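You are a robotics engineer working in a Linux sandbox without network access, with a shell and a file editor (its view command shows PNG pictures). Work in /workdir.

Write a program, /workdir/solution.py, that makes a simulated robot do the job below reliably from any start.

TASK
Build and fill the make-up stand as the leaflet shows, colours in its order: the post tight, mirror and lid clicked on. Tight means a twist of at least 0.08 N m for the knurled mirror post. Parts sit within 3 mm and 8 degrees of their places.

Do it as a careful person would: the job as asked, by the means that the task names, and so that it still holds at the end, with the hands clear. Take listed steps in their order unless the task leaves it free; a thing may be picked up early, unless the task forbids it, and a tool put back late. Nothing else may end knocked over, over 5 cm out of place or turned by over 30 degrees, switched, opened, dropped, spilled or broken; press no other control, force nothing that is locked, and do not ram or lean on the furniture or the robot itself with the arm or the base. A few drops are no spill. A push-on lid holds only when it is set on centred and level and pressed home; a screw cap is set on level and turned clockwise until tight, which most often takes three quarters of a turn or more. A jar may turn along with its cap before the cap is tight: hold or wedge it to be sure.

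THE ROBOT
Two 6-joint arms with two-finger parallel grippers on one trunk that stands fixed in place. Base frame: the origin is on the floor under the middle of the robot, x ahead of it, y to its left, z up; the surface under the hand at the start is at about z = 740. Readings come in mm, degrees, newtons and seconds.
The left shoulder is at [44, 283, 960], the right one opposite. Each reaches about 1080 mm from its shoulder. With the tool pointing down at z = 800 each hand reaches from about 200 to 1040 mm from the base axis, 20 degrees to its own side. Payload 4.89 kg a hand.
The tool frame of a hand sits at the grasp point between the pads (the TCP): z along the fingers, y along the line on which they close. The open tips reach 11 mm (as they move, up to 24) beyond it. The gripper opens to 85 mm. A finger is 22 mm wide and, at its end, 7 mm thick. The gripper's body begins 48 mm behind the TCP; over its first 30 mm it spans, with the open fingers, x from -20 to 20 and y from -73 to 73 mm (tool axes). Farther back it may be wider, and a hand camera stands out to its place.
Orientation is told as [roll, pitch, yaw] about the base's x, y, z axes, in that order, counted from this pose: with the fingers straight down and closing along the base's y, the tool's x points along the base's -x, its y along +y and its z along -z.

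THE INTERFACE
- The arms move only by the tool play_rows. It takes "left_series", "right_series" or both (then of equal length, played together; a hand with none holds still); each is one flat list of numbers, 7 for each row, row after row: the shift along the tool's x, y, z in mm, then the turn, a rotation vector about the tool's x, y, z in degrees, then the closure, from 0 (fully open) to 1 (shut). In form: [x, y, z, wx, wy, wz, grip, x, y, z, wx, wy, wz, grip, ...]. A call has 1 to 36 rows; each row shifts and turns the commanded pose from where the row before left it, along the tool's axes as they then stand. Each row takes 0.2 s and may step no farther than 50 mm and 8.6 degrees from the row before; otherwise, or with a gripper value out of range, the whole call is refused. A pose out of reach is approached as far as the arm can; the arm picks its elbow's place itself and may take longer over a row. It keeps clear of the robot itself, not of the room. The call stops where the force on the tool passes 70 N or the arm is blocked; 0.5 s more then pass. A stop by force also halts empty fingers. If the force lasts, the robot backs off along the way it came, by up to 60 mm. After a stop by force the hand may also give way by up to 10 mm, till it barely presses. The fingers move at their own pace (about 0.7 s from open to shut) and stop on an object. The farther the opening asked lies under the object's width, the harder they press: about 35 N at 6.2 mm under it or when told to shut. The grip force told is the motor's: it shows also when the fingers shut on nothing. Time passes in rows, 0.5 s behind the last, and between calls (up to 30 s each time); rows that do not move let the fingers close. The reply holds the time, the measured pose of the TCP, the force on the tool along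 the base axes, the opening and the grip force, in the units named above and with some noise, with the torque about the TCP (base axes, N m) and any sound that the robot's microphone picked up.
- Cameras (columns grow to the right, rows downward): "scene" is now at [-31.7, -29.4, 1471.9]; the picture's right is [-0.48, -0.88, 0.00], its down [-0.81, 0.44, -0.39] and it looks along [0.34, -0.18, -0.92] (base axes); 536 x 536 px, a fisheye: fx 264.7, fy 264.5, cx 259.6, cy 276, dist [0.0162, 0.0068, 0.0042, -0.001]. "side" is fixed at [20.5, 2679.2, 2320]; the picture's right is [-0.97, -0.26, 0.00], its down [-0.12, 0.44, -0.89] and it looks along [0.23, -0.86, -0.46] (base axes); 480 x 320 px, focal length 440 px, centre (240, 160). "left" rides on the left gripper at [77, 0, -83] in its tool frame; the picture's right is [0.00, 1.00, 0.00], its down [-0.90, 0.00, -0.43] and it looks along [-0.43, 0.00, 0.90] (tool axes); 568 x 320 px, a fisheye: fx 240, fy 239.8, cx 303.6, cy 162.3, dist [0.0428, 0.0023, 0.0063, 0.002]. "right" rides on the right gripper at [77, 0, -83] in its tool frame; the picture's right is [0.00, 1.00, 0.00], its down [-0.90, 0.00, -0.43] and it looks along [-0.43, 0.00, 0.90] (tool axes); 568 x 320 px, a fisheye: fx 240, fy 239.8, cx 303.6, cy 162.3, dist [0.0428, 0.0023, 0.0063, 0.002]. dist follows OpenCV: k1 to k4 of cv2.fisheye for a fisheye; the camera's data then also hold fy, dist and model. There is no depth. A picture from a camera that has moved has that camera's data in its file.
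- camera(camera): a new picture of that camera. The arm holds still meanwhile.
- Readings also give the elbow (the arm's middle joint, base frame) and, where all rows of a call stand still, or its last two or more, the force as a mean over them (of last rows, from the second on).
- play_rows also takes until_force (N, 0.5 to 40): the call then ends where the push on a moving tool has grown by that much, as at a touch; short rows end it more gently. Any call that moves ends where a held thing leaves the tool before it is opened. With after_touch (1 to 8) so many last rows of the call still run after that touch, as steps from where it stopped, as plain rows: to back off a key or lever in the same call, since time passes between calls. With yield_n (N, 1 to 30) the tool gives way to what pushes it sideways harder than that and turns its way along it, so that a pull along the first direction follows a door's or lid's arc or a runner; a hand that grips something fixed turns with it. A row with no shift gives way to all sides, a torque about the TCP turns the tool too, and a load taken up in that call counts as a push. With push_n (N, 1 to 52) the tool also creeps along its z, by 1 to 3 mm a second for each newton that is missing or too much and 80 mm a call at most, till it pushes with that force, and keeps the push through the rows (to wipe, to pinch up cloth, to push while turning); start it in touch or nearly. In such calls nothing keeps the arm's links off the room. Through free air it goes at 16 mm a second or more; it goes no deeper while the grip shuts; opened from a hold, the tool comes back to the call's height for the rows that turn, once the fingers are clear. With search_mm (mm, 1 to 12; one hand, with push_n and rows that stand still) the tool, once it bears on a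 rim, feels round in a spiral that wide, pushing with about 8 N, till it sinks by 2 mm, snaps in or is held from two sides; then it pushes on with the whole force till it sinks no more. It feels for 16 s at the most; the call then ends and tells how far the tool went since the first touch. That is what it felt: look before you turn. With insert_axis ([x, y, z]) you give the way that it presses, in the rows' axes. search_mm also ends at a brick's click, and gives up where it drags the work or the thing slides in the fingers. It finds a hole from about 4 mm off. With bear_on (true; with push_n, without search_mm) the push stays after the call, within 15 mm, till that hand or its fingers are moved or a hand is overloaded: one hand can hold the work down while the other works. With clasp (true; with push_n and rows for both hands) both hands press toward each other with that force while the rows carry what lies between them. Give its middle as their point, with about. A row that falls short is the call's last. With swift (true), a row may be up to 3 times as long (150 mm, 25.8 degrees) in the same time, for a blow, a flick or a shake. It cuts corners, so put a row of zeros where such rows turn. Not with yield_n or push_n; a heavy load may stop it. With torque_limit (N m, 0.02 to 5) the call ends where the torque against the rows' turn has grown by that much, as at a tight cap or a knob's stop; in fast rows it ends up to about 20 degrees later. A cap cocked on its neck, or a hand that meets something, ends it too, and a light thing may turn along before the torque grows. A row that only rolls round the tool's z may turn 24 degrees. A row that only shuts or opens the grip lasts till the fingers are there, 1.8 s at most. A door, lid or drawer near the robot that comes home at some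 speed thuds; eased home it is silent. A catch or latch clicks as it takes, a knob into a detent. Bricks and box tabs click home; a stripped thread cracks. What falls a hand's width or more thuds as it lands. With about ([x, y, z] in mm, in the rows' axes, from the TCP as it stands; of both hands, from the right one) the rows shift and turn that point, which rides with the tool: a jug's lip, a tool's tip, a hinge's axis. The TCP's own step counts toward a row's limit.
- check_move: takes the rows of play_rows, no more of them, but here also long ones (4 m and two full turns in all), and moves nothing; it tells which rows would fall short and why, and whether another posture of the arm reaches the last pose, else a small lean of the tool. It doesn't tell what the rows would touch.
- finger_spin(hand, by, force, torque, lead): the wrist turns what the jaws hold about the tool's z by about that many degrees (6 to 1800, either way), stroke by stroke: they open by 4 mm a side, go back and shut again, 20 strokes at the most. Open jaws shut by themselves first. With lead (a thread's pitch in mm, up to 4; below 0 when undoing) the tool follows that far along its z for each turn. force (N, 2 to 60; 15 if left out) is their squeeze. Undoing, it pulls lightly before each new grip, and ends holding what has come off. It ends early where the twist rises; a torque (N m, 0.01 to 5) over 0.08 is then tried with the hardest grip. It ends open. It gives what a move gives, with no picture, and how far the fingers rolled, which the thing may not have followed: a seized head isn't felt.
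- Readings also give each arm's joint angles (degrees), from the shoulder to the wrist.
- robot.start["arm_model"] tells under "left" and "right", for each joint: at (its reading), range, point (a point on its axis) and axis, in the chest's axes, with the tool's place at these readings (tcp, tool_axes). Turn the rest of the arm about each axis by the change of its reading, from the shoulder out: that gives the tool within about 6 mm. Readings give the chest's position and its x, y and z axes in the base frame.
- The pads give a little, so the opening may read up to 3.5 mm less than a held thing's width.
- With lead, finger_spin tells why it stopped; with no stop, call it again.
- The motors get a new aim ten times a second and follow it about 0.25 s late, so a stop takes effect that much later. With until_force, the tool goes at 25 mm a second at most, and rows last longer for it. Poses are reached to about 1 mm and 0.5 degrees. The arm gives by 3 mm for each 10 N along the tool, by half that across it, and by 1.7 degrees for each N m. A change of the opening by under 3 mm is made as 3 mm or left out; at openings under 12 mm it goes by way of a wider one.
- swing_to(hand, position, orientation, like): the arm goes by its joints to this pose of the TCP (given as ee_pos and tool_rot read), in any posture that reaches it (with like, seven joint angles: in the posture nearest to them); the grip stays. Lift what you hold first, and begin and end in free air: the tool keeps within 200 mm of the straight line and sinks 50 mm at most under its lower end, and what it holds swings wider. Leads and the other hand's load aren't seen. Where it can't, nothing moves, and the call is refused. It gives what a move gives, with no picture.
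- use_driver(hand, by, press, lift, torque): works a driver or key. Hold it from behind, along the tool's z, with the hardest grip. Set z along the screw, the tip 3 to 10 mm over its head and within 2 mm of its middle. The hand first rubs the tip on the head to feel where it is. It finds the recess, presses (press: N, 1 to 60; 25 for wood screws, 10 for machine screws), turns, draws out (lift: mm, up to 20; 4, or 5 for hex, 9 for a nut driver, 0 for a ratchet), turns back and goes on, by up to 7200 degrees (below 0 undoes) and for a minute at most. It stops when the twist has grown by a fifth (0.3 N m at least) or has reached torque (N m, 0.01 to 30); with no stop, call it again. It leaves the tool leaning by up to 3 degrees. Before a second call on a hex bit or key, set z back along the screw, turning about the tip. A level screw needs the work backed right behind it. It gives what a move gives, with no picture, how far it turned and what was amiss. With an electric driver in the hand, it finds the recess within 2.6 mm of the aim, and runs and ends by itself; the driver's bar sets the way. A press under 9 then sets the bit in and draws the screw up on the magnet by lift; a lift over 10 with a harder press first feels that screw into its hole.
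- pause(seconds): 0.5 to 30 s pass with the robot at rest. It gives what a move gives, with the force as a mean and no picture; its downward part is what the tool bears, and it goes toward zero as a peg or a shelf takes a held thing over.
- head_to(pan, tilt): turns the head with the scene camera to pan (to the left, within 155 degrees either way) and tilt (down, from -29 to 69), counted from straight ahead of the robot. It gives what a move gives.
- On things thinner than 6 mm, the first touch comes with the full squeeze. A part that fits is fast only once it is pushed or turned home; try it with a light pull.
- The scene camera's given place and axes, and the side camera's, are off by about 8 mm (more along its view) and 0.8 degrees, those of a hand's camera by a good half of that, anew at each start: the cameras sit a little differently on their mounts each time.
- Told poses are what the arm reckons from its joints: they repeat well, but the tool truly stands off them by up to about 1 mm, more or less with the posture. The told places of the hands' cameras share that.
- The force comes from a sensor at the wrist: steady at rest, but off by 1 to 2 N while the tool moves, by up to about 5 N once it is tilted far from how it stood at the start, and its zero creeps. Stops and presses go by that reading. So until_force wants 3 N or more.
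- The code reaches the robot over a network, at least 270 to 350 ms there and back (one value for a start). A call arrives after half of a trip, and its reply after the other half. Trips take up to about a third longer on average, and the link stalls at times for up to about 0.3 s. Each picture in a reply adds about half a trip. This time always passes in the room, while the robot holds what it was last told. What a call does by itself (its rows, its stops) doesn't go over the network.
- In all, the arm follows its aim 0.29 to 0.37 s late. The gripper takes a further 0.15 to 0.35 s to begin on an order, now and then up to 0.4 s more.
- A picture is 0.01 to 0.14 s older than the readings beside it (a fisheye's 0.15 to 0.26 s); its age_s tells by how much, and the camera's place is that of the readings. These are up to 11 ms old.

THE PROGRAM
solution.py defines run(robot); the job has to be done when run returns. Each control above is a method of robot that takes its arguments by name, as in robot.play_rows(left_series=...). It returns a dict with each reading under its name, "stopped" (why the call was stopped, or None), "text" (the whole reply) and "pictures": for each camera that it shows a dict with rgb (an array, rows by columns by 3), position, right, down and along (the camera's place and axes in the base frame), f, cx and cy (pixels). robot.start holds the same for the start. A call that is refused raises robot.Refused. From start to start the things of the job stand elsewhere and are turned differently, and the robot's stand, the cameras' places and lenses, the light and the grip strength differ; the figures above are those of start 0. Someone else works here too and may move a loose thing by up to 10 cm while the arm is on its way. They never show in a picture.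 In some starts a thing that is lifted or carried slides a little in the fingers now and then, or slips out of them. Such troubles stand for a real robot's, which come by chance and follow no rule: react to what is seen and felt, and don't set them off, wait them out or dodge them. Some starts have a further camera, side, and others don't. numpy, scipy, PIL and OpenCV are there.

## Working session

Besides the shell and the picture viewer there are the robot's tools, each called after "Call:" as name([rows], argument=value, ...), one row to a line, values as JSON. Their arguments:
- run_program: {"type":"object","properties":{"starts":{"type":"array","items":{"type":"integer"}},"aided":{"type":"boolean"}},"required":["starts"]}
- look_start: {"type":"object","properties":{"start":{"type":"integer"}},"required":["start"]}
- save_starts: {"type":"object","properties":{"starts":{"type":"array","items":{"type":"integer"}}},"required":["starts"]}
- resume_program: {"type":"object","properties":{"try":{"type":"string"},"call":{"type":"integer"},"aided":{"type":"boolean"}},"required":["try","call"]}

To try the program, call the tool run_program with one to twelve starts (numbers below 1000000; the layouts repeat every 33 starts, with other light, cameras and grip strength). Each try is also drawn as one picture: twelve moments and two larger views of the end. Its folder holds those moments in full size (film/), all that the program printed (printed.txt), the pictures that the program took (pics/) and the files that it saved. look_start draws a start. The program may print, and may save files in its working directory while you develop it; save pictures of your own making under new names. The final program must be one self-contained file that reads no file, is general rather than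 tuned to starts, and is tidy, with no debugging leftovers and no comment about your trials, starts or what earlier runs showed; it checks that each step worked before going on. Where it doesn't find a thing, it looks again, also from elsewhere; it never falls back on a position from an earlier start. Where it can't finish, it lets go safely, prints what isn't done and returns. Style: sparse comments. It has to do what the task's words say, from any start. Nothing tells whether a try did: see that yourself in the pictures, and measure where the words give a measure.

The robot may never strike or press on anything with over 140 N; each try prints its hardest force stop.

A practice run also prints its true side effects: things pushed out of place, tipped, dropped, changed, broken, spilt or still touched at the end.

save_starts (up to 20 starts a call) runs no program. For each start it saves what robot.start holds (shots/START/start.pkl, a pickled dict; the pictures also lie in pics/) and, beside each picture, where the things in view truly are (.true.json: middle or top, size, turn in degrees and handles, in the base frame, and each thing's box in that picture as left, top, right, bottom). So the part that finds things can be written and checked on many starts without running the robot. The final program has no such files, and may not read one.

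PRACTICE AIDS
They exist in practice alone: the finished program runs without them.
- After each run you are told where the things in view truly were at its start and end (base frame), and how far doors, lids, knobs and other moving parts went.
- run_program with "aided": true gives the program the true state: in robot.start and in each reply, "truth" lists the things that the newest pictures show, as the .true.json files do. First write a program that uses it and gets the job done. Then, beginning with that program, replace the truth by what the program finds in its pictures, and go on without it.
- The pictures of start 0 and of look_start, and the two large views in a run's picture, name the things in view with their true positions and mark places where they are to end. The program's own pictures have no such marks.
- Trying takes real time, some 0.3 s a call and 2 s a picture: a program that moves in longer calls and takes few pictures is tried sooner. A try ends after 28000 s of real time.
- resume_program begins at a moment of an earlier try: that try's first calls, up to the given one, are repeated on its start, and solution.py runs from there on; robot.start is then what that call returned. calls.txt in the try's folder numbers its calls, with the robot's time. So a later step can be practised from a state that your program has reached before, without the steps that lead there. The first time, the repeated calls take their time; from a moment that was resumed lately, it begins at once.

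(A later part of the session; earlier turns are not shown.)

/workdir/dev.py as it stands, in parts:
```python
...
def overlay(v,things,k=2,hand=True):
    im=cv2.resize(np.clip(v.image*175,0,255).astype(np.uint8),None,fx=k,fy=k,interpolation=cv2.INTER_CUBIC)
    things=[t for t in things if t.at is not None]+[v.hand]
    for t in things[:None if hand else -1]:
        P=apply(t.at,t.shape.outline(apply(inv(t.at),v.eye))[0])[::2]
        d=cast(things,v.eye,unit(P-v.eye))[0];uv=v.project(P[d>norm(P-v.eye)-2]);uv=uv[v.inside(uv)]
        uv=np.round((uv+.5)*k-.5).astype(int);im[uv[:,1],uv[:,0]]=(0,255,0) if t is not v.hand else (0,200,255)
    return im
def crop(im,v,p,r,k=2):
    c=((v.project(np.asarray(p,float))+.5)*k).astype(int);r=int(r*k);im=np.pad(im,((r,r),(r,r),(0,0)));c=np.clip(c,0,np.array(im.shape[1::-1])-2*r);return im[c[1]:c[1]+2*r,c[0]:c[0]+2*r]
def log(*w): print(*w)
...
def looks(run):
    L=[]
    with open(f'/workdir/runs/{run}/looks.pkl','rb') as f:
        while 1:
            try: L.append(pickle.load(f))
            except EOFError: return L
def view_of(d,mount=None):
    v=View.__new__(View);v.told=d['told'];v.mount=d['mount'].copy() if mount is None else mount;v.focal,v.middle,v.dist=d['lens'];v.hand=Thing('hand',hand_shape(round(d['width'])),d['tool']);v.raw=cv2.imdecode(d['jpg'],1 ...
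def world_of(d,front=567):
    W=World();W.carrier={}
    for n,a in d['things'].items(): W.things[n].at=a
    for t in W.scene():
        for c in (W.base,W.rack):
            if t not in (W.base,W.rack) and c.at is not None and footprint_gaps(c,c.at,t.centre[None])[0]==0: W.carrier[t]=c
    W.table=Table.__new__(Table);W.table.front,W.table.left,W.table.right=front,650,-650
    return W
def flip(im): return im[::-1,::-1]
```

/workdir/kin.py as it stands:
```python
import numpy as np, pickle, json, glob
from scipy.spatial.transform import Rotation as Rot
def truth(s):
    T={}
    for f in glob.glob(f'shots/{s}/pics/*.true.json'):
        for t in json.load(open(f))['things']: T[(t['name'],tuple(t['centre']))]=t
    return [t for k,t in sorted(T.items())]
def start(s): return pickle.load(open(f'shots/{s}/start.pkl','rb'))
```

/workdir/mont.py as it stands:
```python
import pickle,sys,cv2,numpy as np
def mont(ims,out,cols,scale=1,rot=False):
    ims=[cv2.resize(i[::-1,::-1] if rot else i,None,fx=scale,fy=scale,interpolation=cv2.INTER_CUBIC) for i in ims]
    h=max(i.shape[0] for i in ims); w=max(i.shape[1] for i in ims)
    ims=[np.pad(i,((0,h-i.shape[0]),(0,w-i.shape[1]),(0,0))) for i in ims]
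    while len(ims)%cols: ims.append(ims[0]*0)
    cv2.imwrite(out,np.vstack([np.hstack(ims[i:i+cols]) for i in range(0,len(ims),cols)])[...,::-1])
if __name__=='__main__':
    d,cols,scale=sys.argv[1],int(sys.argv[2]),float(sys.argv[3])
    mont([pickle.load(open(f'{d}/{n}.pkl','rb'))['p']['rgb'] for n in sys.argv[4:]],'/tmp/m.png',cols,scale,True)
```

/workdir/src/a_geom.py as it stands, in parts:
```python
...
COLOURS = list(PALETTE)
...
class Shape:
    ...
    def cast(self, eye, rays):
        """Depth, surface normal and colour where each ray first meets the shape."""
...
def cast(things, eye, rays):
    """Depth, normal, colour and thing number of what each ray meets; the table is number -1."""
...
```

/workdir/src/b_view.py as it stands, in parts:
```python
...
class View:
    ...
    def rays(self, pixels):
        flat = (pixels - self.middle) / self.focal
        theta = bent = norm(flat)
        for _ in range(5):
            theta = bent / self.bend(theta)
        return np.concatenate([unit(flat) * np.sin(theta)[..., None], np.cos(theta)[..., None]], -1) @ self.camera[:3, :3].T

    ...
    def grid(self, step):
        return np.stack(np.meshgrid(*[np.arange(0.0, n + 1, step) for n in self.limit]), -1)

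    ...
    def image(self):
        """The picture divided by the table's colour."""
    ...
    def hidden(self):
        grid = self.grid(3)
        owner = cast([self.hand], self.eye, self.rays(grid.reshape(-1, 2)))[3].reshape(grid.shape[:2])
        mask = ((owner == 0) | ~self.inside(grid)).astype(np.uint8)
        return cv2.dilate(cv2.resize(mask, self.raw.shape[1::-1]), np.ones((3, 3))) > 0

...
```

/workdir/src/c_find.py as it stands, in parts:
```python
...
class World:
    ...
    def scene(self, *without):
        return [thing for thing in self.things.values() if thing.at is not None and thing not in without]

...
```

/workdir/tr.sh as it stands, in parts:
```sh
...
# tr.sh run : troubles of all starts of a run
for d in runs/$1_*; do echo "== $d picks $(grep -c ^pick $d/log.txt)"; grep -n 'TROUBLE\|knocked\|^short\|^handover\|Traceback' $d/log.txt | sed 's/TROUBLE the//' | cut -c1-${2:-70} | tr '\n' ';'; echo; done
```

```bash
cd /workdir; cat src/g_job.py; cat fake.py allfake.sh ed.py dev.py
```

```text
# ---------------------------------------------------------------- the job

class Job(Worker):
    def __init__(self, robot):
        super().__init__(robot)
        self.seats, self.rack_home, self.arranged, self.misses = {}, None, False, 0

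    def take_stock(self):
        world, views = self.world, self.survey()
        world.table = Table(views)
        for carrier in world.base, world.rack:
            world.locate(carrier, views)
            world.calibrate(views, (8, 5, 3, 2))
        ratings = {thing: world.locate(thing, views) for thing in world.things.values() if thing.at is None}
        world.calibrate(views, (4, 3, 2))
        log("table", world.table.__dict__)  #D
        self.lay_out(world.read_leaflet(views))
        for thing, rating in ratings.items():
            if rating < FOUND:
                self.find(thing)
        for arm in self.arms[::-1]:
            self.calibrate(arm)

    def lay_out(self, orders):
        """The parts' places, in the order of the leaflet's steps."""
        things, base = self.world.things, self.world.base
        seats = {"long divider": Seat(standing(0, FRAME_Y, 0, PLATE), base, FRAME_DEPTH)}
        for name, x in zip(("first", "second", "third"), (0, -36, 36)):
            seats[name + " short divider"] = Seat(standing(x, FRAME_Y, 90, PLATE), base, 30)
        seats["post"] = Seat(standing(0, STUD_Y, 0, PLATE), base, 10, 4)
        seats["mirror"] = Seat(standing(0, STUD_Y, 0, PLATE + 62.5), base, 13, 3)
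        seats["cup"] = Seat(standing(-108, RING_Y, 0, PLATE), base, 6)
        seats["pot"] = Seat(standing(108, RING_Y, 0, PLATE), base, 6)
        seats["lid"] = Seat(standing(0, 0, 0, 50), things["pot"], 5, 1.5)
        for row, y in ROWS.items():
            for hue, x in zip(orders[row], COLUMNS):
                seats[f"{hue} {row}"] = Seat(standing(x, y, 0, PLATE), base, 30)
        self.seats = {things[name]: seat for name, seat in seats.items()}

    @staticmethod
    def steepest(thing):
        return 5 if kind(thing) == "post" else 35

    def fittings(self):
        """For each part and grasp, the tool poses on the base that put it in among the parts before it."""
        base, fittings = self.world.base, {}
        stand = [Thing(base.name, base.shape, standing(0, 0))]
        for thing, seat in self.seats.items():
            at, fittings[thing] = stand[0 if seat.anchor is base else -1].at @ seat.offset, []
            for grasp in grasps_of(thing):
                if angle(grasp.tool[:3, 2], -Z) < self.steepest(thing) and grasp.cost < 1.2:
                    tools = at @ turns_of(thing) @ grasp.tool
                    points, radii = hand_points(round(grasp.width + LEAVE_GAP))
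                    clear = clearance(apply(tools, points), radii, stand) > 1.5
                    fittings[thing].append((grasp, inv(stand[0].at) @ tools[clear]))
            stand.append(Thing(thing.name, thing.shape, at))
        return fittings

    def fitters(self, thing):
        """The arms that can reach a part's place."""
        tools = self.world.base.at @ np.concatenate([tools for _, tools in self.fittings[thing]])
        return [arm for arm in self.arms if effort(arm, tools).min() < np.inf]

    def make_room(self, carrier, needs):
        for _ in range(6):
            site, blockers = best_site(self.world, self.arms, carrier, needs)
            if np.allclose(site, carrier.at):
                return
            way = [Thing(carrier.name, carrier.shape, at) for at in between(carrier.at, site, 30, 10)]
            for blocker in blockers:
                if not self.restage(blocker, self.arms, keep_out=way):
                    raise Trouble(f"the {blocker.name} can't be moved out of the way")
            self.slide(carrier, site)

    def arrange(self):
        """Slides the rack and the base, where that is needed, to where the arms can work on them."""
        world, arms, parts = self.world, self.arms, self.undone()
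        if self.holder():
            self.put_down(self.holder())
        for part in parts:
            if part.at is None:
                self.recover(part)
        racked = [thing for thing in parts if world.carrier.get(thing) is world.rack]
        if racked:
            before = world.rack.at
            self.make_room(world.rack, [(inv(world.rack.at) @ thing.at @ np.concatenate(
                [turns_of(thing) @ grasp.tool for grasp, _ in self.fittings[thing]]), dict.fromkeys(arms, 0)) for thing in racked])
            if self.rack_home is None and not np.allclose(before, world.rack.at):
                self.rack_home = before
        needs = []
        for thing in parts:
            ways = {arm: [tools for grasp, tools in self.fittings[thing]
                          if hold_costs(arm, thing, thing.at, grasp, ENTER_GAP).min() < np.inf] for arm in arms}
            if thing in racked and any(ways.values()):
                taker = max(arms, key=lambda arm: len(ways[arm]))
                needs.append((np.concatenate(ways[taker]), {taker: 0, taker.other: np.inf}))
            else:
                needs.append((np.concatenate([tools for _, tools in self.fittings[thing]]),
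                              {arm: 0 if ways[arm] else 3 for arm in arms}))
        self.make_room(world.base, needs)
        self.arranged = True

    def stagings(self, thing, users, keep_out, tilts):
        yaws = {0: (0,)} if is_round(thing) else {}
        for spot, tilt in itertools.product(itertools.islice(free_spots(self.world, thing, users, keep_out), 6), tilts):
            for yaw in yaws.get(tilt, range(0, 360 if tilt else 180, 45)):
                yield resting(thing, spot, yaw, tilt)

    def put_down(self, arm):
        """Frees a hand by setting what it holds on the table."""
        thing = arm.held
        for tilts in (0,), RESTS[kind(thing)]:
            for at in self.stagings(thing, self.fitters(thing) or self.arms, (), tilts):
                with contextlib.suppress(NoWay):
                    return self.place(arm, Seat(at))
        raise Trouble(f"there is no place to put the {thing.name} down")

    def restage(self, thing, users, goal=None, keep_out=()):
        """Moves a thing to where, and turns it to how, one of the users can take it on to the goal; tells if it could."""
        def onward(at):
            return goal is None or plan(users, thing, at, goal, self.steepest(thing))

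        def carry(at):
            way = plan(self.arms, thing, thing.at, at)
            if way:
                self.pick(thing, way)
                self.place(way.arm, Seat(at))
            return way

        upright = [at for at in itertools.islice(filter(onward, self.stagings(thing, users, keep_out, (0,))), 4)]
        if any(map(carry, upright)):
            return True
        if upright and is_round(thing) and kind(thing) != "lid":
            for at in self.stagings(thing, users, keep_out, (max(RESTS[kind(thing)][:2]),)):
                if plan(self.arms, thing, at, upright[0]) and carry(at):
                    return True
        for at, giver in itertools.product([goal][:goal is not None] + upright[:1], self.arms):
            handover = plan_handover(giver, thing, at, self.steepest(thing))
            if handover:
                self.hand_over(thing, *handover)
                if at is not goal:
                    self.place(giver.other, Seat(at))
                return True
        return False

    def clear_around(self, thing):
        """Moves the nearest loose thing away from a part or from its place."""
        world, spots = self.world, np.array([thing.centre, self.seats[thing].at[:3, 3]])
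        loose = world.scene(thing, world.base, world.rack, *world.carrier)
        keep_out = [Thing("spot", Shape(rod("table", 90, (0, 1))), standing(*spot[:2])) for spot in spots]
        for other in sorted(loose, key=lambda other: other.distance(spots).min()):
            if other.distance(spots).min() < 110 and self.restage(other, self.arms, keep_out=keep_out):
                return
        raise Trouble(f"the {thing.name} can't be taken")

    def undone(self):
        return [thing for thing in self.seats if self.world.carrier.get(thing) is not self.world.base]

    def sits(self, thing, views):
        """Whether the pictures show a part in its place."""
        world, seat = self.world, self.seats[thing]
        edges = world.refine(thing, views, SETTLED, (4, 3, 2))
        world.check_mouth(thing, views)
        off, colours = apply(inv(seat.at) @ thing.at, thing.shape.centre) - thing.shape.centre, world.colour_score(thing, views)
        log("  seated", thing.name, round(edges, 2), round(colours, 2), off, round(mismatch(thing, thing.at, seat.at)[1], 1))  #D
        return edges + colours / 2 > 0.1 and norm(off * (1, 1, 0.7)) < 2.6 and mismatch(thing, thing.at, seat.at)[1] < 6

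    def approve(self, thing, views):
        """Counts a part as done if it is seen in its place, at a second look if need be."""
        world, at = self.world, thing.at
        world.carrier[thing] = world.base
        if not self.sits(thing, views):
            thing.at = at
            views = self.look_round(self.arms[int(thing.centre[1] < 0)], thing.centre, 880) or views
            world.refine(world.base, views)
            if not self.sits(thing, views):
                del world.carrier[thing]
                self.find(thing, [thing.at])
                return
        if kind(thing) in ("divider", "post", "mirror"):
            thing.at = min(self.seats[thing].at @ turns_of(thing), key=lambda at: np.abs(at - thing.at).sum())

    def recover(self, thing):
        """Finds a part that has fallen. One that has dropped neatly into its place may stay there."""
        seat = self.seats[thing]
        self.find(thing, [at for at in (thing.taken_from, seat.at) if at is not None])
        if thing is self.undone()[0] and not seat.catch and np.all(np.less(mismatch(thing, thing.at, seat.at), (2, 4))):
            self.approve(thing, self.look_round(self.arms[int(thing.centre[1] < 0)], thing.centre, 880))

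    def advance(self, thing):
        """Takes one step towards having a part in its place."""
        world, seat, arm = self.world, self.seats[thing], self.holder()
        if arm and (arm.held is not thing or self.misses >= (1 if kind(thing) == "divider" else 2)):
            self.misses = 0
            return self.put_down(arm)
        for part in self.undone():
            if part.at is None:
                return self.recover(part)
        if not arm:
            way = plan(self.arms, thing, thing.at, seat.at, self.steepest(thing))
            if not way:
                return self.prepare(thing)
            self.pick(thing, way)
            arm, self.misses = way.arm, 0
        try:
            self.place(arm, seat, self.steepest(thing))
        except NoWay:
            return self.put_down(arm) if arm.held else None
        view = arm.look()
        self.track(view, world.base)
        self.approve(thing, [view])

    def prepare(self, thing):
        """Does something about a part that no arm can take straight to its place."""
        racked, goal = self.world.carrier.get(thing) is self.world.rack, self.seats[thing]
        if racked or not self.fitters(thing):
            self.arrange()
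            if plan(self.arms, thing, thing.at, goal.at, self.steepest(thing)):
                return
        if racked or not self.restage(thing, self.fitters(thing), goal.at):
            self.clear_around(thing)

    def persist(self, step, finished):
        """Repeats a step, whatever goes wrong in it, till it is finished."""
        for arm in self.arms:
            arm.barred = []
        for _ in range(20):
            if finished():
                return
            try:
                step()
            except Trouble as trouble:
                log("TROUBLE", trouble)  #D
                self.misses += not isinstance(trouble, Moved)
                self.withdraw()
        raise Trouble("a step keeps failing")

    def withdraw(self):
        for arm in self.arms:
            if arm.aim[2, 3] < TABLE + 200:
                with contextlib.suppress(Trouble):
                    arm.back_off(30)

    def inspect(self):
        """Looks the whole stand over once more."""
        world, base = self.world, self.world.base
        views = self.look_round(self.arms[int(base.centre[1] < 0)], apply(base.at, (0, FRAME_Y, 0)), 900)
        world.refine(base, views)
        for thing in self.seats:
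            self.approve(thing, views)

    def build(self):
        world = self.world
        self.take_stock()
        self.persist(self.arrange, lambda: self.arranged)
        for _ in range(3):
            for part in self.seats:
                self.persist(lambda: self.advance(self.undone()[0]), lambda: part not in self.undone())
            self.inspect()
            if not self.undone():
                break
        if self.rack_home is not None:
            self.persist(lambda: self.slide(world.rack, self.rack_home),
                         lambda: mismatch(world.rack, world.rack.at, self.rack_home)[0] < 15)

    def leave(self):
        """Sets down whatever is still held and takes the hands away."""
        for arm in self.arms:
            with contextlib.suppress(Trouble):
                if arm.held:
                    self.put_down(arm)
            with contextlib.suppress(Trouble):
                if arm.held:
                    arm.go(shifted(arm.aim, -250 * Z), step=4, until_force=4)
                    arm.release(arm.width + LEAVE_GAP)
                    arm.back_off(60)
                arm.park()


def run(robot):
    job = Job(robot)
    try:
        job.build()
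    except Trouble as trouble:
        print("Stopped:", trouble)
    finally:
        job.leave()
    if job.undone() or not job.seats:
        print("Not done:", ", ".join(thing.name for thing in job.undone()) or "the whole stand")
"""Kinematic stand-in for the robot: checks planning on all layouts without pictures."""
import dev
from dev import *
import traceback
class Fake:
    class Refused(Exception): pass
    def __init__(s):
        s.T={'left':tool_pose((607,222,1090)),'right':tool_pose((657,-242,1006))};s.w={'left':85.,'right':85.};s.t=0;s.start=s.reply();s.job=None
    def reply(s,stopped=None):
        r={'time_s':round(s.t,1),'stopped':stopped,'text':'heard: snap\ntorque asked for'}
        for h in SIDES:
            r[h+'_ee_pos']=s.T[h][:3,3].copy();r[h+'_tool_rot']=Rotation.from_matrix(s.T[h][:3,:3]@DOWN).as_euler('xyz',degrees=True);r[h+'_width']=s.w[h];r[h+'_force']=[0,0,0];r[h+'_mean force']=[0,0,0]
        return r
    def play_rows(s,**k):
        for h in SIDES:
            if h+'_series' in k:
                R=np.reshape(k[h+'_series'],(-1,7))
                assert len(R)<=36
                for r in R:
                    if norm(r[:3])>50 or norm(r[3:6])>8.6 and (norm(r[3:5])>1e-6 or abs(r[5])>24): raise s.Refused(str(r))
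                    s.T[h]=s.T[h]@pose(r[:3],rot(r[3:6]));s.t+=.2
                    a=[a for a in s.job.arms if a.side==h][0]
                    if a.spare(s.T[h][None])[0]<0: print('OUT OF REACH',h,s.T[h][:3,3])
                o=85*(1-R[-1,6]);s.w[h]=o if o>=s.w[h] or len(R)>1 and not a.held else (s.w[h] if a.held else max(o+7 if o>0 else s.w[h]-14,0))
        s.t+=.9
        return s.reply('touch' if k.get('until_force')==4 else None)
    def finger_spin(s,**k): return s.reply()
def fake_job(n,rng=None):
    f=Fake();J=Job(f);f.job=J;W=J.world;rng=np.random.default_rng(n)
    T={t.name:t for t in true_things(n)}
    W.table=Table.__new__(Table);W.table.front,W.table.left,W.table.right=567,650,-650
    W.put(W.base,T['base'].at);W.put(W.rack,T['rack'].at)
    W.fixtures=[Thing('leaflet',LEAFLET,pose((1075,-60,740),rot(-90*Z)@rot(60*X))),Thing("carton", CARTON, standing(Table.BACK + 5, 0))]
    for t in truth(n):
        if 'post' in t['name']:
            p=W.things['post'];a=rot(rng.uniform(0,360)*Z)@rot(98*X);p.at=Floor([]).settle(p.shape.skin(2)[0],pose(np.array(t['centre'])-a@p.shape.centre,a)[None])[0]
    for k,t in W.things.items():
        if t.at is None and k in T: t.at=T[k].at
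    for t in W.things.values():
        while t.at is None:
            p=np.array([rng.uniform(640,1000),rng.uniform(-520,300),750])
            if min(o.distance(p[None])[0] for o in W.scene()+W.fixtures)>55: t.at=standing(*p[:2])
    J.lay_out({r:HUES for r in ROWS});J.take_stock=lambda:0;J.track=lambda *a:0;J.touch_down=lambda arm,home,force=4:(arm.go(home,step=1.2),0)[1];J.sight=lambda *a:0;J.sits=lambda *a:True;J.inspect=lambda:0
    for a in J.arms: a.look=lambda:0
    return f,J
if __name__=='__main__':
    L=[]
    for n in map(int,sys.argv[2:]):
        dev.log=(lambda *a:print(*a) if not str(a[0]).startswith(('  ','{')) and len(a)>1 else 0) if sys.argv[1]=='v' else (lambda *a:L.append(a))
        L.clear();f,J=fake_job(n);t0=time.time()
        try: J.build();res='ok'
        except Trouble as e: res=str(e)
        print(n,res,'sim',round(f.t),'cpu',round(time.time()-t0),'picks',sum(a[0]=='pick' for a in L),[a[1:] for a in L if a[0]=='site' and a[3] is not None and (np.any(a[3][0]) or a[3][1])],{str(a[1]) for a in L if a[0]=='TROUBLE'},flush=True)
cd /workdir; (python fake.py q $(seq ${1:-0} 2 ${2:-32}) > /tmp/f0.txt 2>&1 &  python fake.py q $(seq $((${1:-0}+1)) 2 ${2:-32}) > /tmp/f1.txt 2>&1; wait); cat /tmp/f0.txt /tmp/f1.txt | sort -n | sed 's/array//g; s/set()//' | cut -c1-230
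def sub(p,a,b,n=1):
    p='/workdir/src/'+[f for f in __import__('os').listdir('/workdir/src') if f.startswith(p)][0];s=open(p).read();assert a in s,(p,a);open(p,'w').write(s.replace(a,b) if n==0 else s.replace(a,b,n))
def cut(p,a,b,new):
    p='/workdir/src/'+[f for f in __import__('os').listdir('/workdir/src') if f.startswith(p)][0];s=open(p).read();i=s.index(a);j=s.index(b,i) if b else len(s);open(p,'w').write(s[:i]+new+s[j:])
import pickle,glob,json,sys,time
exec(''.join(open(f).read() for f in sorted(glob.glob('/workdir/src/[a-x]_*.py'))))
from mont import mont
from kin import truth
np.set_printoptions(precision=2,suppress=True,linewidth=170)
TEX=pickle.load(open('/workdir/texcal.pkl','rb'))
def mount_of(x): return pose(x[:3],rot(x[3:6]))
def loadview(f,hand,mount):
    d=pickle.load(open(f,'rb'));r=d['r']
    return View(d['p'],mount,pose(r[hand+'_ee_pos'],Rotation.from_euler('xyz',r[hand+'_tool_rot'],degrees=True).as_matrix()@DOWN),r[hand+'_width'])
def survey(s,cal=True,names='s0 s1 s2 s3'):
    V=[]
    for h in SIDES:
        m=mount_of(TEX[s,h]) if cal else np.eye(4)
        V+=[loadview(f'runs/006_start{s}/{h}_{n}.pkl',h,m) for n in names.split()]
    return V
def true_things(s):
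    out=[]
    for t in truth(s):
        n=t['name'];k={'bamboo stand base':'base','black brush cup':'cup','teal cotton pot':'pot'}.get(n,n.replace(' nail',''))
        if k in SHAPES: out.append(Thing(k,SHAPES[k],standing(*t['centre'][:2],t['yaw'],748 if 'divider' in k else 740)))
        if k=='long divider':
            r=out[-1].at@pose((0,-65,-8));out+=[Thing('rack',SHAPES['rack'],r),Thing('mirror',SHAPES['mirror'],r@standing(55,-30,90,8))]
    return out
def overlay(v,things,k=2,hand=True):
    im=cv2.resize(np.clip(v.image*175,0,255).astype(np.uint8),None,fx=k,fy=k,interpolation=cv2.INTER_CUBIC)
    things=[t for t in things if t.at is not None]+[v.hand]
    for t in things[:None if hand else -1]:
        P=apply(t.at,t.shape.outline(apply(inv(t.at),v.eye))[0])[::2]
        d=cast(things,v.eye,unit(P-v.eye))[0];uv=v.project(P[d>norm(P-v.eye)-2]);uv=uv[v.inside(uv)]
        uv=np.round((uv+.5)*k-.5).astype(int);im[uv[:,1],uv[:,0]]=(0,255,0) if t is not v.hand else (0,200,255)
    return im
def crop(im,v,p,r,k=2):
    c=((v.project(np.asarray(p,float))+.5)*k).astype(int);r=int(r*k);im=np.pad(im,((r,r),(r,r),(0,0)));c=np.clip(c,0,np.array(im.shape[1::-1])-2*r);return im[c[1]:c[1]+2*r,c[0]:c[0]+2*r]
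def log(*w): print(*w)
def first_look(V):
    W=World();R={};W.table=Table(V)
    for t in (W.base,W.rack):
        R[t.name]=W.locate(t,V);W.calibrate(V,(8,5,3,2))
    for t in W.things.values():
        if t.at is None: R[t.name]=W.locate(t,V)
    W.calibrate(V,(4,3,2))
    return W,R
def looks(run):
    L=[]
    with open(f'/workdir/runs/{run}/looks.pkl','rb') as f:
        while 1:
            try: L.append(pickle.load(f))
            except EOFError: return L
def view_of(d,mount=None):
    v=View.__new__(View);v.told=d['told'];v.mount=d['mount'].copy() if mount is None else mount;v.focal,v.middle,v.dist=d['lens'];v.hand=Thing('hand',hand_shape(round(d['width'])),d['tool']);v.raw=cv2.imdecode(d['jpg'],1);v.limit=np.array(v.raw.shape[1::-1])-1;return v
def world_of(d,front=567):
    W=World();W.carrier={}
    for n,a in d['things'].items(): W.things[n].at=a
    for t in W.scene():
        for c in (W.base,W.rack):
            if t not in (W.base,W.rack) and c.at is not None and footprint_gaps(c,c.at,t.centre[None])[0]==0: W.carrier[t]=c
    W.table=Table.__new__(Table);W.table.front,W.table.left,W.table.right=front,650,-650
    return W
def flip(im): return im[::-1,::-1]
```

```bash
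cd /workdir; grep -H -B6 "slipped out" runs/0{08,09,10,11,12,13,14,15,16,18}_*/log.txt 2>/dev/null | grep -E "pick|place|left the tool|slipped" | sed 's/runs\///; s/\/log.txt//' | cut -c1-150; for d in runs/013_*; do echo $d $(grep "  look" $d/log.txt | tail -1); done; cat x_div.py; cat tr.sh lg.sh
```

```text
008_start12-place purple lipstick right 1.8 yaw 61 [730.88  -7.23 823.  ]
008_start12-   right 999.4 [730.5  -7.9 866.3] [ 0.2  0.3 -0.8] 13.6 ['stopped in row 13 (right hand): the held thing left the tool; the commanded pos
008_start12:LOST the purple lipstick slipped out of the fingers
008_start20-place cup left 0.8 yaw -50 [792.68 230.19 829.1 ]
008_start20-   left 467.8 [793.5 229.1 861. ] [ 0.4 -1.2  4. ] 38.4 ['stopped in row 12 (left hand): the held thing left the tool; the commanded pose 
008_start20:LOST the cup slipped out of the fingers
009_start4-place post right 0.7 yaw 13 [ 816.   -110.93  754.  ]
009_start4-   right 543.4 [707.9  56.9 864.5] [0.2 0.5 0.5] 9.5 ['stopped in row 5 (right hand): the held thing left the tool; the commanded pose is n
009_start4:LOST the post slipped out of the fingers
009_start4-pick red polish right 1.6 tilt 0 yaw 11 [ 789.42 -207.96  810.26]
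009_start4-place red polish right 1.1 yaw -63 [850.5  -36.44 754.  ]
009_start4-   right 994.4 [ 788.7 -207.7  836. ] [-0.1  0.1  0.2] 9.2 ['stopped in row 1 (right hand): the held thing left the tool; the commanded pos
009_start4:LOST the red polish slipped out of the fingers
009_start4-place red lipstick right 1.5 yaw -78 [842.79  -1.05 754.  ]
009_start4-   right 1208.1 [ 705.2 -363.6  941.2] [ 0.  -0.4  0.6] 13.7 ['stopped in row 6 (right hand): the held thing left the tool; the commanded p
009_start4:LOST the red lipstick slipped out of the fingers
013_start33-place mirror right 2.3 yaw 80 [851.84 -50.92 816.5 ]
013_start33-   right 885.4 [694.4 195.6 951. ] [-0.8 -0.5 -0.1] 4.7 ['stopped in row 5 (right hand): the held thing left the tool; the commanded pose 
013_start33:TROUBLE the mirror slipped out of the fingers
013_start39-place cup left 0.8 yaw 24 [723.75 112.38 754.  ]
013_start39-   left 751.8 [723.5 112.4 862.8] [ 0.3 -0.3  0.2] 41.2 ['stopped in row 19 (left hand): the held thing left the tool; the commanded pose 
013_start39:TROUBLE the cup slipped out of the fingers
013_start49-pick second short divider left 3.1 tilt 0 yaw 0 [718.   300.   778.17]
013_start49-place second short divider left 1.5 yaw -4 [745.87 -72.78 754.  ]
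013_start49-   left 388.6 [732.1 190.  896.3] [-0.3  0.3 -1. ] 0.0 ['heard: thud', 'stopped in row 10 (left hand): the held thing left the tool; the c
013_start49:TROUBLE the second short divider slipped out of the fingers
013_start49-pick second short divider left 5.1 tilt 0 yaw -4 [724.03 212.58 764.57]
013_start49-   left 429.6 [723.8 212.5 966.5] [-0.5  0.6 -1.3] 22.8 ['heard: thud', 'stopped in row 9 (left hand): the held thing left the tool; the c
013_start49:TROUBLE the second short divider slipped out of the fingers
014_start35-place first short divider left 2.0 yaw 4 [819.29  -6.71 754.  ]
014_start35-   left 618.5 [922.7 308.5 890.8] [0.1 0.2 0.1] 0.0 ['stopped in row 5 (left hand): the held thing left the tool; the commanded pose is no
014_start35:TROUBLE the first short divider slipped out of the fingers
015_start49-pick third short divider left 3.5 tilt 0 yaw 77 [809.56 217.6  786.17]
015_start49-   left 1776.2 [811.4 217.7 811. ] [ 0.5  0.7 -1.8] 0.0 ['stopped in row 5 (left hand): the held thing left the tool; the commanded pose i
015_start49:TROUBLE the third short divider slipped out of the fingers
runs/013_start33 look 135 right 1883.2 [764. -24.6 899.6]
runs/013_start35 look 147 left 2091.6 [862.8 297.4 834.3]
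runs/013_start36 look 67 left 725.1 [778.3 341.5 799.2]
runs/013_start39 look 99 left 1300.8 [804.5 22.1 900.2]
runs/013_start43 look 99 left 1313.6 [841.7 270.1 834.7]
runs/013_start49 look 130 left 1792.1 [845.1 231.9 834.9]


def run(robot):
    job = Job(robot); world = job.world
    job.take_stock(); job.persist(job.arrange, lambda: job.arranged)
    rng = np.random.default_rng(int(robot.start["left_ee_pos"][0]))
    parts = list(job.seats); out = []
    for thing, trials in zip(parts, (4, 5, 5, 5)):
        seat = job.seats[thing]
        for k in range(trials):
            try:
                arm = job.holder()
                if not arm:
                    if thing.at is None: print(''.join(out), 'dropped'); return
                    way = plan(job.arms, thing, thing.at, seat.at, 35)
                    if not way: job.prepare(thing); continue
                    job.pick(thing, way); arm = way.arm
                turn = job.hover(arm, seat, 35)
                e = rng.uniform(-1, 1, 3) * (1.5, 1, 0.5)
                slide, piv = (rng.uniform(0, 3), rng.uniform(-3, 3)) if k % 2 else (0, 0)
                true = arm.grasp
                arm.grasp = true @ pose(12 * Z) @ pose(slide * Z, rot(piv * Y)) @ pose(-12 * Z)
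                try:
                    job.slot_in(arm, seat.at @ turn @ standing(*e, 0), seat.entry > FRAME_DEPTH); res = "ok"
                except Trouble as t:
                    res = str(t)
                log("TRIAL", thing.name, res, e, round(slide, 1), round(piv, 1), arm.grasp[0, 3].round())
                out.append("+" if res == "ok" else "-")
                if arm.held:
                    arm.grasp = true
                    arm.go(shifted(arm.aim, 8 * Z), step=2); arm.back_off(30)
            except Trouble as t:
                log("TROUBLE", t); job.withdraw()
        job.misses = 0
        for _ in range(6):
            if thing in job.undone() and thing.at is not None:
                try: job.advance(thing)
                except Trouble as t: log("TROUBLE", t); job.withdraw()
        if thing in job.undone(): break
    print("".join(out)); job.leave()
#!/bin/bash
# tr.sh run : troubles of all starts of a run
for d in runs/$1_*; do echo "== $d picks $(grep -c ^pick $d/log.txt)"; grep -n 'TROUBLE\|knocked\|^short\|^handover\|Traceback' $d/log.txt | sed 's/TROUBLE the//' | cut -c1-${2:-70} | tr '\n' ';'; echo; done
#!/bin/bash
# lg.sh run from to : compact log
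grep -vE "^(left_|right_|chest|head pan|time_s|fingers rolled|strokes|stopped: )" runs/$1/log.txt | sed "s/; the commanded pose is now the measured one//; s/the left tool went since the first touch/went/; s/the right tool went since the first touch/went/; s/stopped in row [0-9]* (\(left\|right\) hand): //; s/it sank and bears again, or is held from two sides/SANK/; s/  */ /g" | awk -v a="$2" -v b="$3" 'BEGIN{on=(a=="")} !on&&$0~a{on=1} on&&b!=""&&$0~b&&n>0{exit} on{print;n++}' | grep -v "${4:-^ settle}" | cut -c1-250
```

```bash
cd /workdir; python - <<'E'
from dev import *
L=looks('014_start35')
d=L[41]
for t in d['truth']: print(t)
E
cat tv.py; cat ih3.py; cat sh.py
```

```text
{'name': 'bamboo stand base', 'centre': [790.0, -8.0, 755.0], 'size': [280.0, 150.0, 30.0], 'yaw': 94.0, 'tilt': 0, 'foot_top_z': [740.0, 770.0]}
{'name': 'long divider', 'centre': [820.0, -6.0, 769.0], 'size': [145.0, 4.0, 30.0], 'yaw': 94.0, 'tilt': 0, 'foot_top_z': [754.0, 784.0]}
{'name': 'short divider', 'centre': [909.0, 298.0, 756.0], 'size': [73.0, 4.0, 30.0], 'yaw': -102.0, 'tilt': 113, 'foot_top_z': [748.0, 764.0]}
{'name': 'short divider', 'centre': [876.0, 301.0, 763.0], 'size': [73.0, 4.0, 30.0], 'yaw': -101.0, 'tilt': 0, 'foot_top_z': [748.0, 778.0]}
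{'name': 'short divider', 'centre': [834.0, 309.0, 763.0], 'size': [73.0, 4.0, 30.0], 'yaw': -101.0, 'tilt': 0, 'foot_top_z': [748.0, 778.0]}
{'name': 'black brush cup', 'centre': [752.0, 204.0, 783.0], 'size': [48.0, 48.0, 85.0], 'yaw': 98.0, 'tilt': 0, 'foot_top_z': [740.0, 825.0]}
{'name': 'teal cotton pot', 'centre': [994.0, -25.0, 768.0], 'size': [48.0, 48.0, 55.0], 'yaw': -3.0, 'tilt': 0, 'foot_top_z': [740.0, 795.0]}
{'name': 'red lipstick', 'centre': [711.0, -420.0, 776.0], 'size': [21.0, 21.0, 72.0], 'yaw': -68.0, 'tilt': 0, 'foot_top_z': [740.0, 812.0]}
{'name': 'red nail polish', 'centre': [812.0, -320.0, 776.0], 'size': [28.0, 28.0, 72.0], 'yaw': 124.0, 'tilt': 0, 'foot_top_z': [740.0, 812.0]}
{'name': 'orange lipstick', 'centre': [850.0, -379.0, 776.0], 'size': [21.0, 21.0, 72.0], 'yaw': -176.0, 'tilt': 0, 'foot_top_z': [740.0, 812.0]}
{'name': 'orange nail polish', 'centre': [877.0, -499.0, 776.0], 'size': [28.0, 28.0, 72.0], 'yaw': -47.0, 'tilt': 0, 'foot_top_z': [740.0, 812.0]}
{'name': 'pink lipstick', 'centre': [792.0, -247.0, 776.0], 'size': [21.0, 21.0, 72.0], 'yaw': 51.0, 'tilt': 0, 'foot_top_z': [740.0, 812.0]}
{'name': 'pink nail polish', 'centre': [698.0, -88.0, 776.0], 'size': [28.0, 28.0, 72.0], 'yaw': -26.0, 'tilt': 0, 'foot_top_z': [740.0, 812.0]}
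{'name': 'purple lipstick', 'centre': [741.0, -351.0, 776.0], 'size': [21.0, 21.0, 72.0], 'yaw': -160.0, 'tilt': 0, 'foot_top_z': [740.0, 812.0]}
{'name': 'purple nail polish', 'centre': [721.0, -295.0, 776.0], 'size': [28.0, 28.0, 72.0], 'yaw': -13.0, 'tilt': 0, 'foot_top_z': [740.0, 812.0]}
{'name': 'knurled mirror post', 'centre': [655.0, 167.0, 751.0], 'size': [32.0, 32.0, 73.0], 'yaw': -141.0, 'tilt': 98, 'foot_top_z': [726.0, 777.0]}
"""tv.py run i j : truth against belief (before the look) for held thing and base"""
from dev import *
NAMES={'bamboo stand base':'base','black brush cup':'cup','teal cotton pot':'pot','knurled mirror post':'post','round stand mirror':'mirror','bamboo pot lid':'lid'}
def true_of(d,name,W):
    c=[t for t in d['truth'] or [] if name.endswith(NAMES.get(t['name'],t['name'].replace(' nail','')))]
    return min(c,key=lambda t:norm(np.array(t['centre'])-W.things[name].centre)) if c and W.things[name].at is not None else None
if __name__=='__main__':
  L=looks(sys.argv[1])
  for i in range(int(sys.argv[2]),int(sys.argv[3])+1):
    d=L[i];W=world_of(d);out=[i,d['side'][0]]
    for n in ['base']+([d['held'][0]] if d['held'] else [])+sys.argv[4:]:
        t=true_of(d,n,W)
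        if t: T=W.things[n];out+=[n[:9],((np.array(t['centre'])-T.centre)@d['tool'][:3,:3]).round(1),round((t['yaw']-yaw_of(T.at)+90)%180-90,1),'tilt',t['tilt'],round(angle(T.at[:3,2],Z)),'|']
    print(*out)
"""final offsets in the tool frame of placing: true, and as seen right after release"""
from tv import *
import dev,re
dev.log=lambda *a:0
S=collections.defaultdict(list)
for run in sys.argv[1:]:
  for dn in sorted(glob.glob(f'runs/{run}*')):
    L=looks(dn[5:]);low={};seen={};i=None
    vec=lambda l:np.array(l[l.index('[')+1:l.index(']')].split(),float)
    for l in open(dn+'/log.txt'):
        if l.startswith('  look'): i=int(l.split()[1])
        if l.startswith('  lowered'): low[i]=vec(l)
        if l.startswith('  seated'): seen.setdefault(i,vec(l))
    for i,d in enumerate(L[:-1]):
        if not d['held'] or i not in low or i+1 not in seen or not d['truth']: continue
        n=d['held'][0];e=L[i+1];W=world_of(e);T=W.things[n]
        if kind(T) not in ('lipstick','polish'): continue
        t,b=true_of(e,n,W),true_of(e,'base',W)
        if not t or not b: continue
        A=d['tool'][:3,:3];A=np.c_[unit(A[:,0]*(1,1,0)),A[:,1]]
        B=standing(*b['centre'][:2],yaw_of(W.base.at));seat=apply(B,(COLUMNS[HUES.index(n.split()[0])],ROWS[kind(T)],0))
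        S[kind(T)].append(np.r_[(np.array(t['centre'])-seat)@A,T.at[:3,:3]@seen[i+1]@A if 0 else B[:3,:3]@seen[i+1]@A,low[i][:2]])
for k,e in S.items(): print(k,len(e),'true seen lowered\n',np.mean(e,0).round(2),'\n',np.std(e,0).round(2), np.std(np.array(e)[:,:2]-np.array(e)[:,2:4],0))
print(np.array(S['lipstick']).round(1))
"""sh.py run cols k x0 x1 y0 y1 idx... : crops of looks with overlays (negative idx = no overlay)"""
from dev import *
L=looks(sys.argv[1]);cols,k,x0,x1,y0,y1=map(int,sys.argv[2:8]);ims=[]
for i in sys.argv[8:]:
    d=L[abs(int(i))];v=view_of(d);W=world_of(d)
    im=overlay(v,[] if i[0]=='-' else W.scene(),k,False)
    ims.append(flip(im[y0*k:y1*k,x0*k:x1*k]))
mont(ims,'/tmp/m.png',cols)
```

```bash
cd /workdir; sed -n 372,400p runs/015_start49/log.txt | cut -c1-170; python - <<'E'
from dev import *
L=looks('015_start49')
for t in L[61]['truth']:
    if 'divider' in t['name']: print(t)
print(L[59]['things']['third short divider'], L[61]['things']['rack'])
ims=[]
for i in (60,61,62):
    d=L[i];v=view_of(d);W=world_of(d)
    ims.append(flip(crop(overlay(v,W.scene(),3,False),v,(816,234,763),70,3)))
mont(ims,'/tmp/m.png',3)
E
```

```text
  seated second short divider 0.38 0.05 [0.36 0.26 0.06] 0.6
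pick third short divider left 3.5 tilt 0 yaw 77 [809.56 217.6  786.17]
  look 59 left 1767.6 [810.5 218.2 821.8]
  track rack 0.55 [ 0.27  0.15 -0.  ]
  gripped 4.0 [-0.78 -1.65 -0.63] [ 0.3  0.2 -1. ]
   left 1776.2 [811.4 217.7 811. ] [ 0.5  0.7 -1.8] 0.0 ['stopped in row 5 (left hand): the held thing left the tool; the commanded pose is now the measured one']
TROUBLE the third short divider slipped out of the fingers
  look 60 left 1781.1 [809.6 220.6 930.2]
  look 61 left 1786.8 [801.1 238.1 929.7]
  look 62 left 1792.5 [816.9 249.6 930.4]
   rate 0.14 -0.02 0.0 [858. 541. 773.] 42
   rate 0.54 -0.61 0.07 [815. 233. 763.] 0
   rate 0.2 -0.23 0.08 [ 725. -152.  770.] 0
locate third short divider 0.07 (array([858., 541., 773.]), 42)
  look 63 left 1800.9 [ 599.7  329.8 1019.6]
  look 64 left 1805.2 [ 620.5   59.7 1019.2]
  look 65 left 1811.3 [790.4 150.3 978.8]
  look 66 left 1820.2 [829.5 400.1 979. ]
  look 67 right 1828.5 [ 598.9 -329.4 1019.9]
  resync [-1.7  0.7 -0.6]
  look 68 right 1835.5 [ 620.2  -60.  1019.4]
  look 69 right 1841.4 [ 789.8 -150.   979.1]
  look 70 right 1850.4 [ 829.6 -400.3  979.8]
   rate 0.12 0.04 -0.05 [ 700. -759.  765.] 157
   rate 0.06 -0.04 -0.08 [ 714. -758.  761.] 72
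   rate 0.05 -0.02 -0.07 [ 737. -741.  763.] 91
   rate 0.1 0.0 -0.16 [ 701. -752.  767.] 122
   rate 0.09 0.03 0.0 [ 709. -758.  763.] 48
   rate 0.11 -0.01 -0.07 [ 693. -750.  768.] 31
{'name': 'long divider', 'centre': [729.0, -114.0, 769.0], 'size': [145.0, 4.0, 30.0], 'yaw': -95.0, 'tilt': 0, 'foot_top_z': [754.0, 784.0]}
{'name': 'short divider', 'centre': [729.0, -115.0, 769.0], 'size': [73.0, 4.0, 30.0], 'yaw': 175.0, 'tilt': 0, 'foot_top_z': [754.0, 784.0]}
{'name': 'short divider', 'centre': [726.0, -78.0, 784.0], 'size': [73.0, 4.0, 30.0], 'yaw': 174.0, 'tilt': 2, 'foot_top_z': [768.0, 800.0]}
{'name': 'short divider', 'centre': [816.0, 234.0, 763.0], 'size': [73.0, 4.0, 30.0], 'yaw': -103.0, 'tilt': 0, 'foot_top_z': [748.0, 778.0]}
[[ -0.22   0.98  -0.   813.48]
 [ -0.98  -0.22  -0.   235.17]
 [ -0.     0.     1.   748.  ]
 [  0.     0.     0.     1.  ]] [[ -0.22   0.98  -0.   871.42]
 [ -0.98  -0.22   0.   181.49]
 [  0.     0.     1.   740.  ]
 [  0.     0.     0.     1.  ]]
```

View /tmp/m.png

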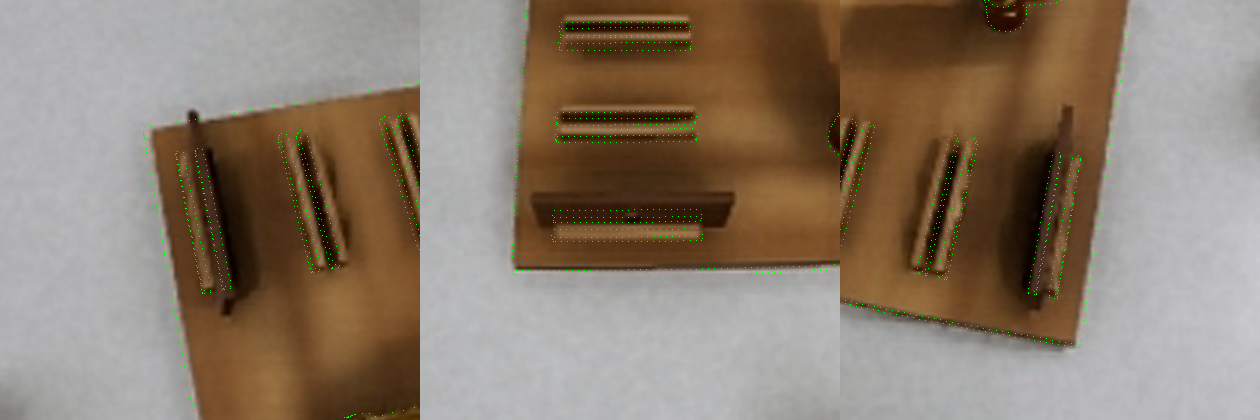

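```bash
cd /workdir; sed -n 345,372p runs/015_start49/log.txt | cut -c1-200; python - <<'E'
from dev import *
L=looks('015_start49')
ims=[]
for i in (56,57,58):
    d=L[i];v=view_of(d);W=world_of(d)
    print(i,[(t['centre'],t['tilt']) for t in d['truth'] if 'short' in t['name']])
    ims.append(flip(crop(overlay(v,W.scene(),3,False),v,(726,-78,784),70,3)))
mont(ims,'/tmp/m.png',3)
E
```

```text
   left 1603.0 [749.  -88.7 813. ] [ 0.7 -0.5  0.5] 4.0 []
  lowered [-0.49 -7.91 -4.7 ]
  wiped (1.5, 5) [-0.83  0.53 -0.76] [ 0.05  0.11 -0.7 ] [0.08 0.   0.02]
  wiped (-2.5, 3) [ 0.77  0.59 -2.1 ] [-0.47  0.56 -0.16] [ 0.09 -0.07  0.03]
  wiped (-1.8, 1.5) [-0.62  1.14 -1.13] [ 0.54  0.36 -0.43] [0.08 0.05 0.04]
  wiped (-1.8, -2.2) [-1.27  0.03  1.1 ] [ 0.86  0.38 -0.81] [0.08 0.11 0.03]
  wiped (-5, -5) [-1.19  0.7   3.3 ] [ 0.15  0.31 -0.9 ] [0.07 0.01 0.02]
   left 1661.2 [746.5 -80.  798.9] [0.3 1.  0.3] 4.0 []
  lowered [ 2.77  0.54 -1.9 ]
TRIAL second short divider ok [0.73 0.83 0.  ] 0 0 -19.0
place second short divider left 1.5 yaw -5 [731.29 -78.68 754.  ]
  look 56 left 1667.8 [748.6 -80.  846.2]
  track base 0.69 [ 0.22 -0.76  0.  ]
  look 57 left 1672.0 [749.5 -80.4 829.9]
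  track base 0.7 [ 0.05 -0.23  0.  ]
  wiped (7, 7) [-0.82  0.35 -1.8 ] [ 0.39  0.03 -0.41] [0.03 0.05 0.03]
   left 1696.4 [749.5 -88.9 813.1] [0.1 0.  0.6] 4.0 []
  lowered [ 0.06 -7.99 -4.8 ]
  wiped (1.5, 5) [-0.13  0.06 -0.59] [-0.42  0.27 -1.38] [ 0.06 -0.07  0.01]
  wiped (-2.5, 3) [ 0.72  1.15 -1.3 ] [ 0.6  -0.34 -0.36] [-0.03  0.06  0.  ]
  wiped (-1.8, 1.5) [ 0.28  1.29 -1.57] [ 0.8   0.48 -0.96] [0.1  0.1  0.01]
  wiped (-1.8, -2.2) [-0.72  0.95  1.  ] [ 0.94  0.49 -1.41] [0.09 0.11 0.03]
  wiped (-5, -5) [-0.46  0.84  3.9 ] [ 0.67  1.07 -1.42] [0.2  0.09 0.03]
   left 1754.7 [747.8 -80.2 798.5] [0.6 0.7 0.1] 4.0 []
  lowered [ 2.54  0.52 -1.4 ]
  look 58 left 1760.0 [747.  -79.9 843.7]
  track base 0.7 [-0.28  0.05  0.  ]
  seated second short divider 0.38 0.05 [0.36 0.26 0.06] 0.6
56 [([729.0, -115.0, 769.0], 0), ([732.0, -79.0, 833.0], 20), ([814.0, 236.0, 763.0], 0)]
57 [([729.0, -115.0, 769.0], 0), ([733.0, -79.0, 817.0], 20), ([814.0, 236.0, 763.0], 0)]
58 [([729.0, -115.0, 769.0], 0), ([726.0, -78.0, 784.0], 2), ([814.0, 236.0, 763.0], 0)]
```

View /tmp/m.png

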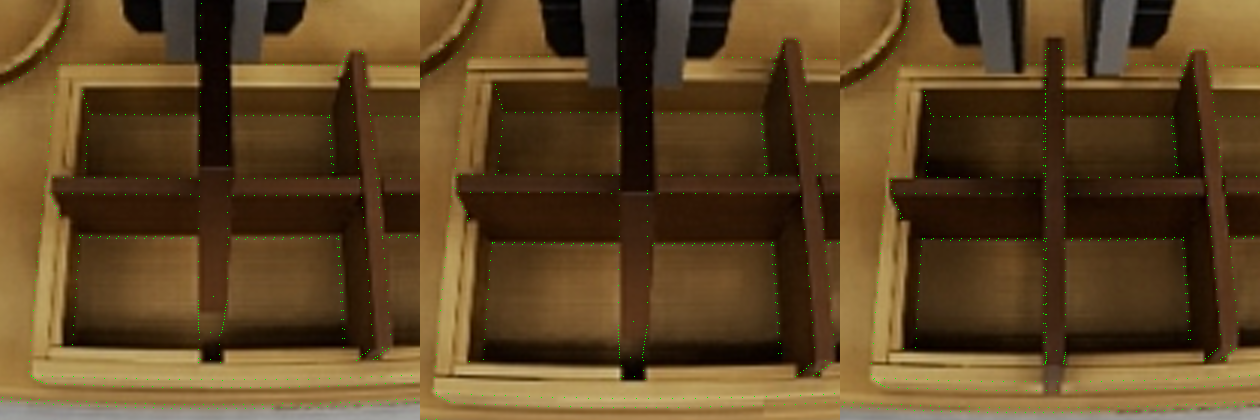

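```bash
cd /workdir; cat > dcol.py <<'E'
from dev import *
S=collections.defaultdict(list)
for run in ['013_start33','013_start35','013_start39','013_start43','013_start49','012_start45','012_start46','009_start4']:
    L=looks(run);R=collections.defaultdict(list)
    for d in L[8:60:3]:
        if d['held']: continue
        W=world_of(d);v=view_of(d);sc=W.scene()+[v.hand]
        g=v.grid(2);dep,n,c,o=cast(sc,v.eye,v.rays(g.reshape(-1,2)))
        key=(c*2+(n[:,2]>.7)).reshape(g.shape[:2]).astype(np.uint8)
        pure=(cv2.erode(key,np.ones((3,3)))==cv2.dilate(key,np.ones((3,3)))).ravel()&(dep<260)&~v.hidden[::2,::2].ravel()
        im=v.image[::2,::2].reshape(-1,3)
        for nm in ('ebony','walnut','bamboo'):
            for top in (0,1):
                m=pure&(key.ravel()==COLOURS.index(nm)*2+top)
                R[nm,top].append(im[m]);S[nm,top].append(im[m])
    print(run,*[f'{k[0][0]}{k[1]} {len(np.vstack(x))} {np.median(np.vstack(x),0) if len(np.vstack(x)) else ""}' for k,x in R.items()])
import matplotlib;matplotlib.use('Agg');import matplotlib.pyplot as P
f,a=P.subplots(1,2,figsize=(12,5))
for (k,x),c in zip(S.items(),'krbcgy'):
    x=np.vstack(x);x=x[np.random.permutation(len(x))[:1500]];ch=-np.diff(np.log(x+.05));l=np.log(x.max(1)+.15)
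    a[0].plot(ch[:,0],l,c+'.',ms=2,label=str(k));a[1].plot(ch[:,0],ch[:,1],c+'.',ms=2)
a[0].legend();P.savefig('/tmp/m.png',dpi=80)
E
python dcol.py
```

```text
013_start33 e0 2238 [0.09 0.03 0.01] e1 443 [0.39 0.25 0.14] w0 0  w1 5758 [0.52 0.35 0.19] b0 1915 [0.34 0.2  0.05] b1 47365 [0.86 0.64 0.34]
013_start35 e0 1525 [0.16 0.05 0.01] e1 323 [0.29 0.18 0.08] w0 15 [0.46 0.29 0.13] w1 10500 [0.52 0.34 0.16] b0 688 [0.37 0.22 0.06] b1 32321 [0.91 0.68 0.35]
013_start39 e0 1569 [0.1  0.03 0.01] e1 276 [0.41 0.26 0.15] w0 0  w1 8358 [0.59 0.38 0.2 ] b0 921 [0.31 0.18 0.04] b1 33565 [0.86 0.63 0.32]
013_start43 e0 3404 [0.18 0.07 0.02] e1 865 [0.4  0.25 0.14] w0 50 [0.36 0.23 0.11] w1 16814 [0.58 0.39 0.21] b0 1345 [0.37 0.22 0.05] b1 38617 [0.92 0.71 0.38]
013_start49 e0 3454 [0.18 0.08 0.02] e1 1832 [0.33 0.19 0.09] w0 97 [0.36 0.21 0.07] w1 13173 [0.54 0.35 0.19] b0 1168 [0.33 0.2  0.05] b1 32658 [0.91 0.7  0.37]Traceback (most recent call last):
  File "/workdir/dcol.py", line 6, in <module>
    if d['held']: continue
       ~^^^^^^^^
KeyError: 'held'
```

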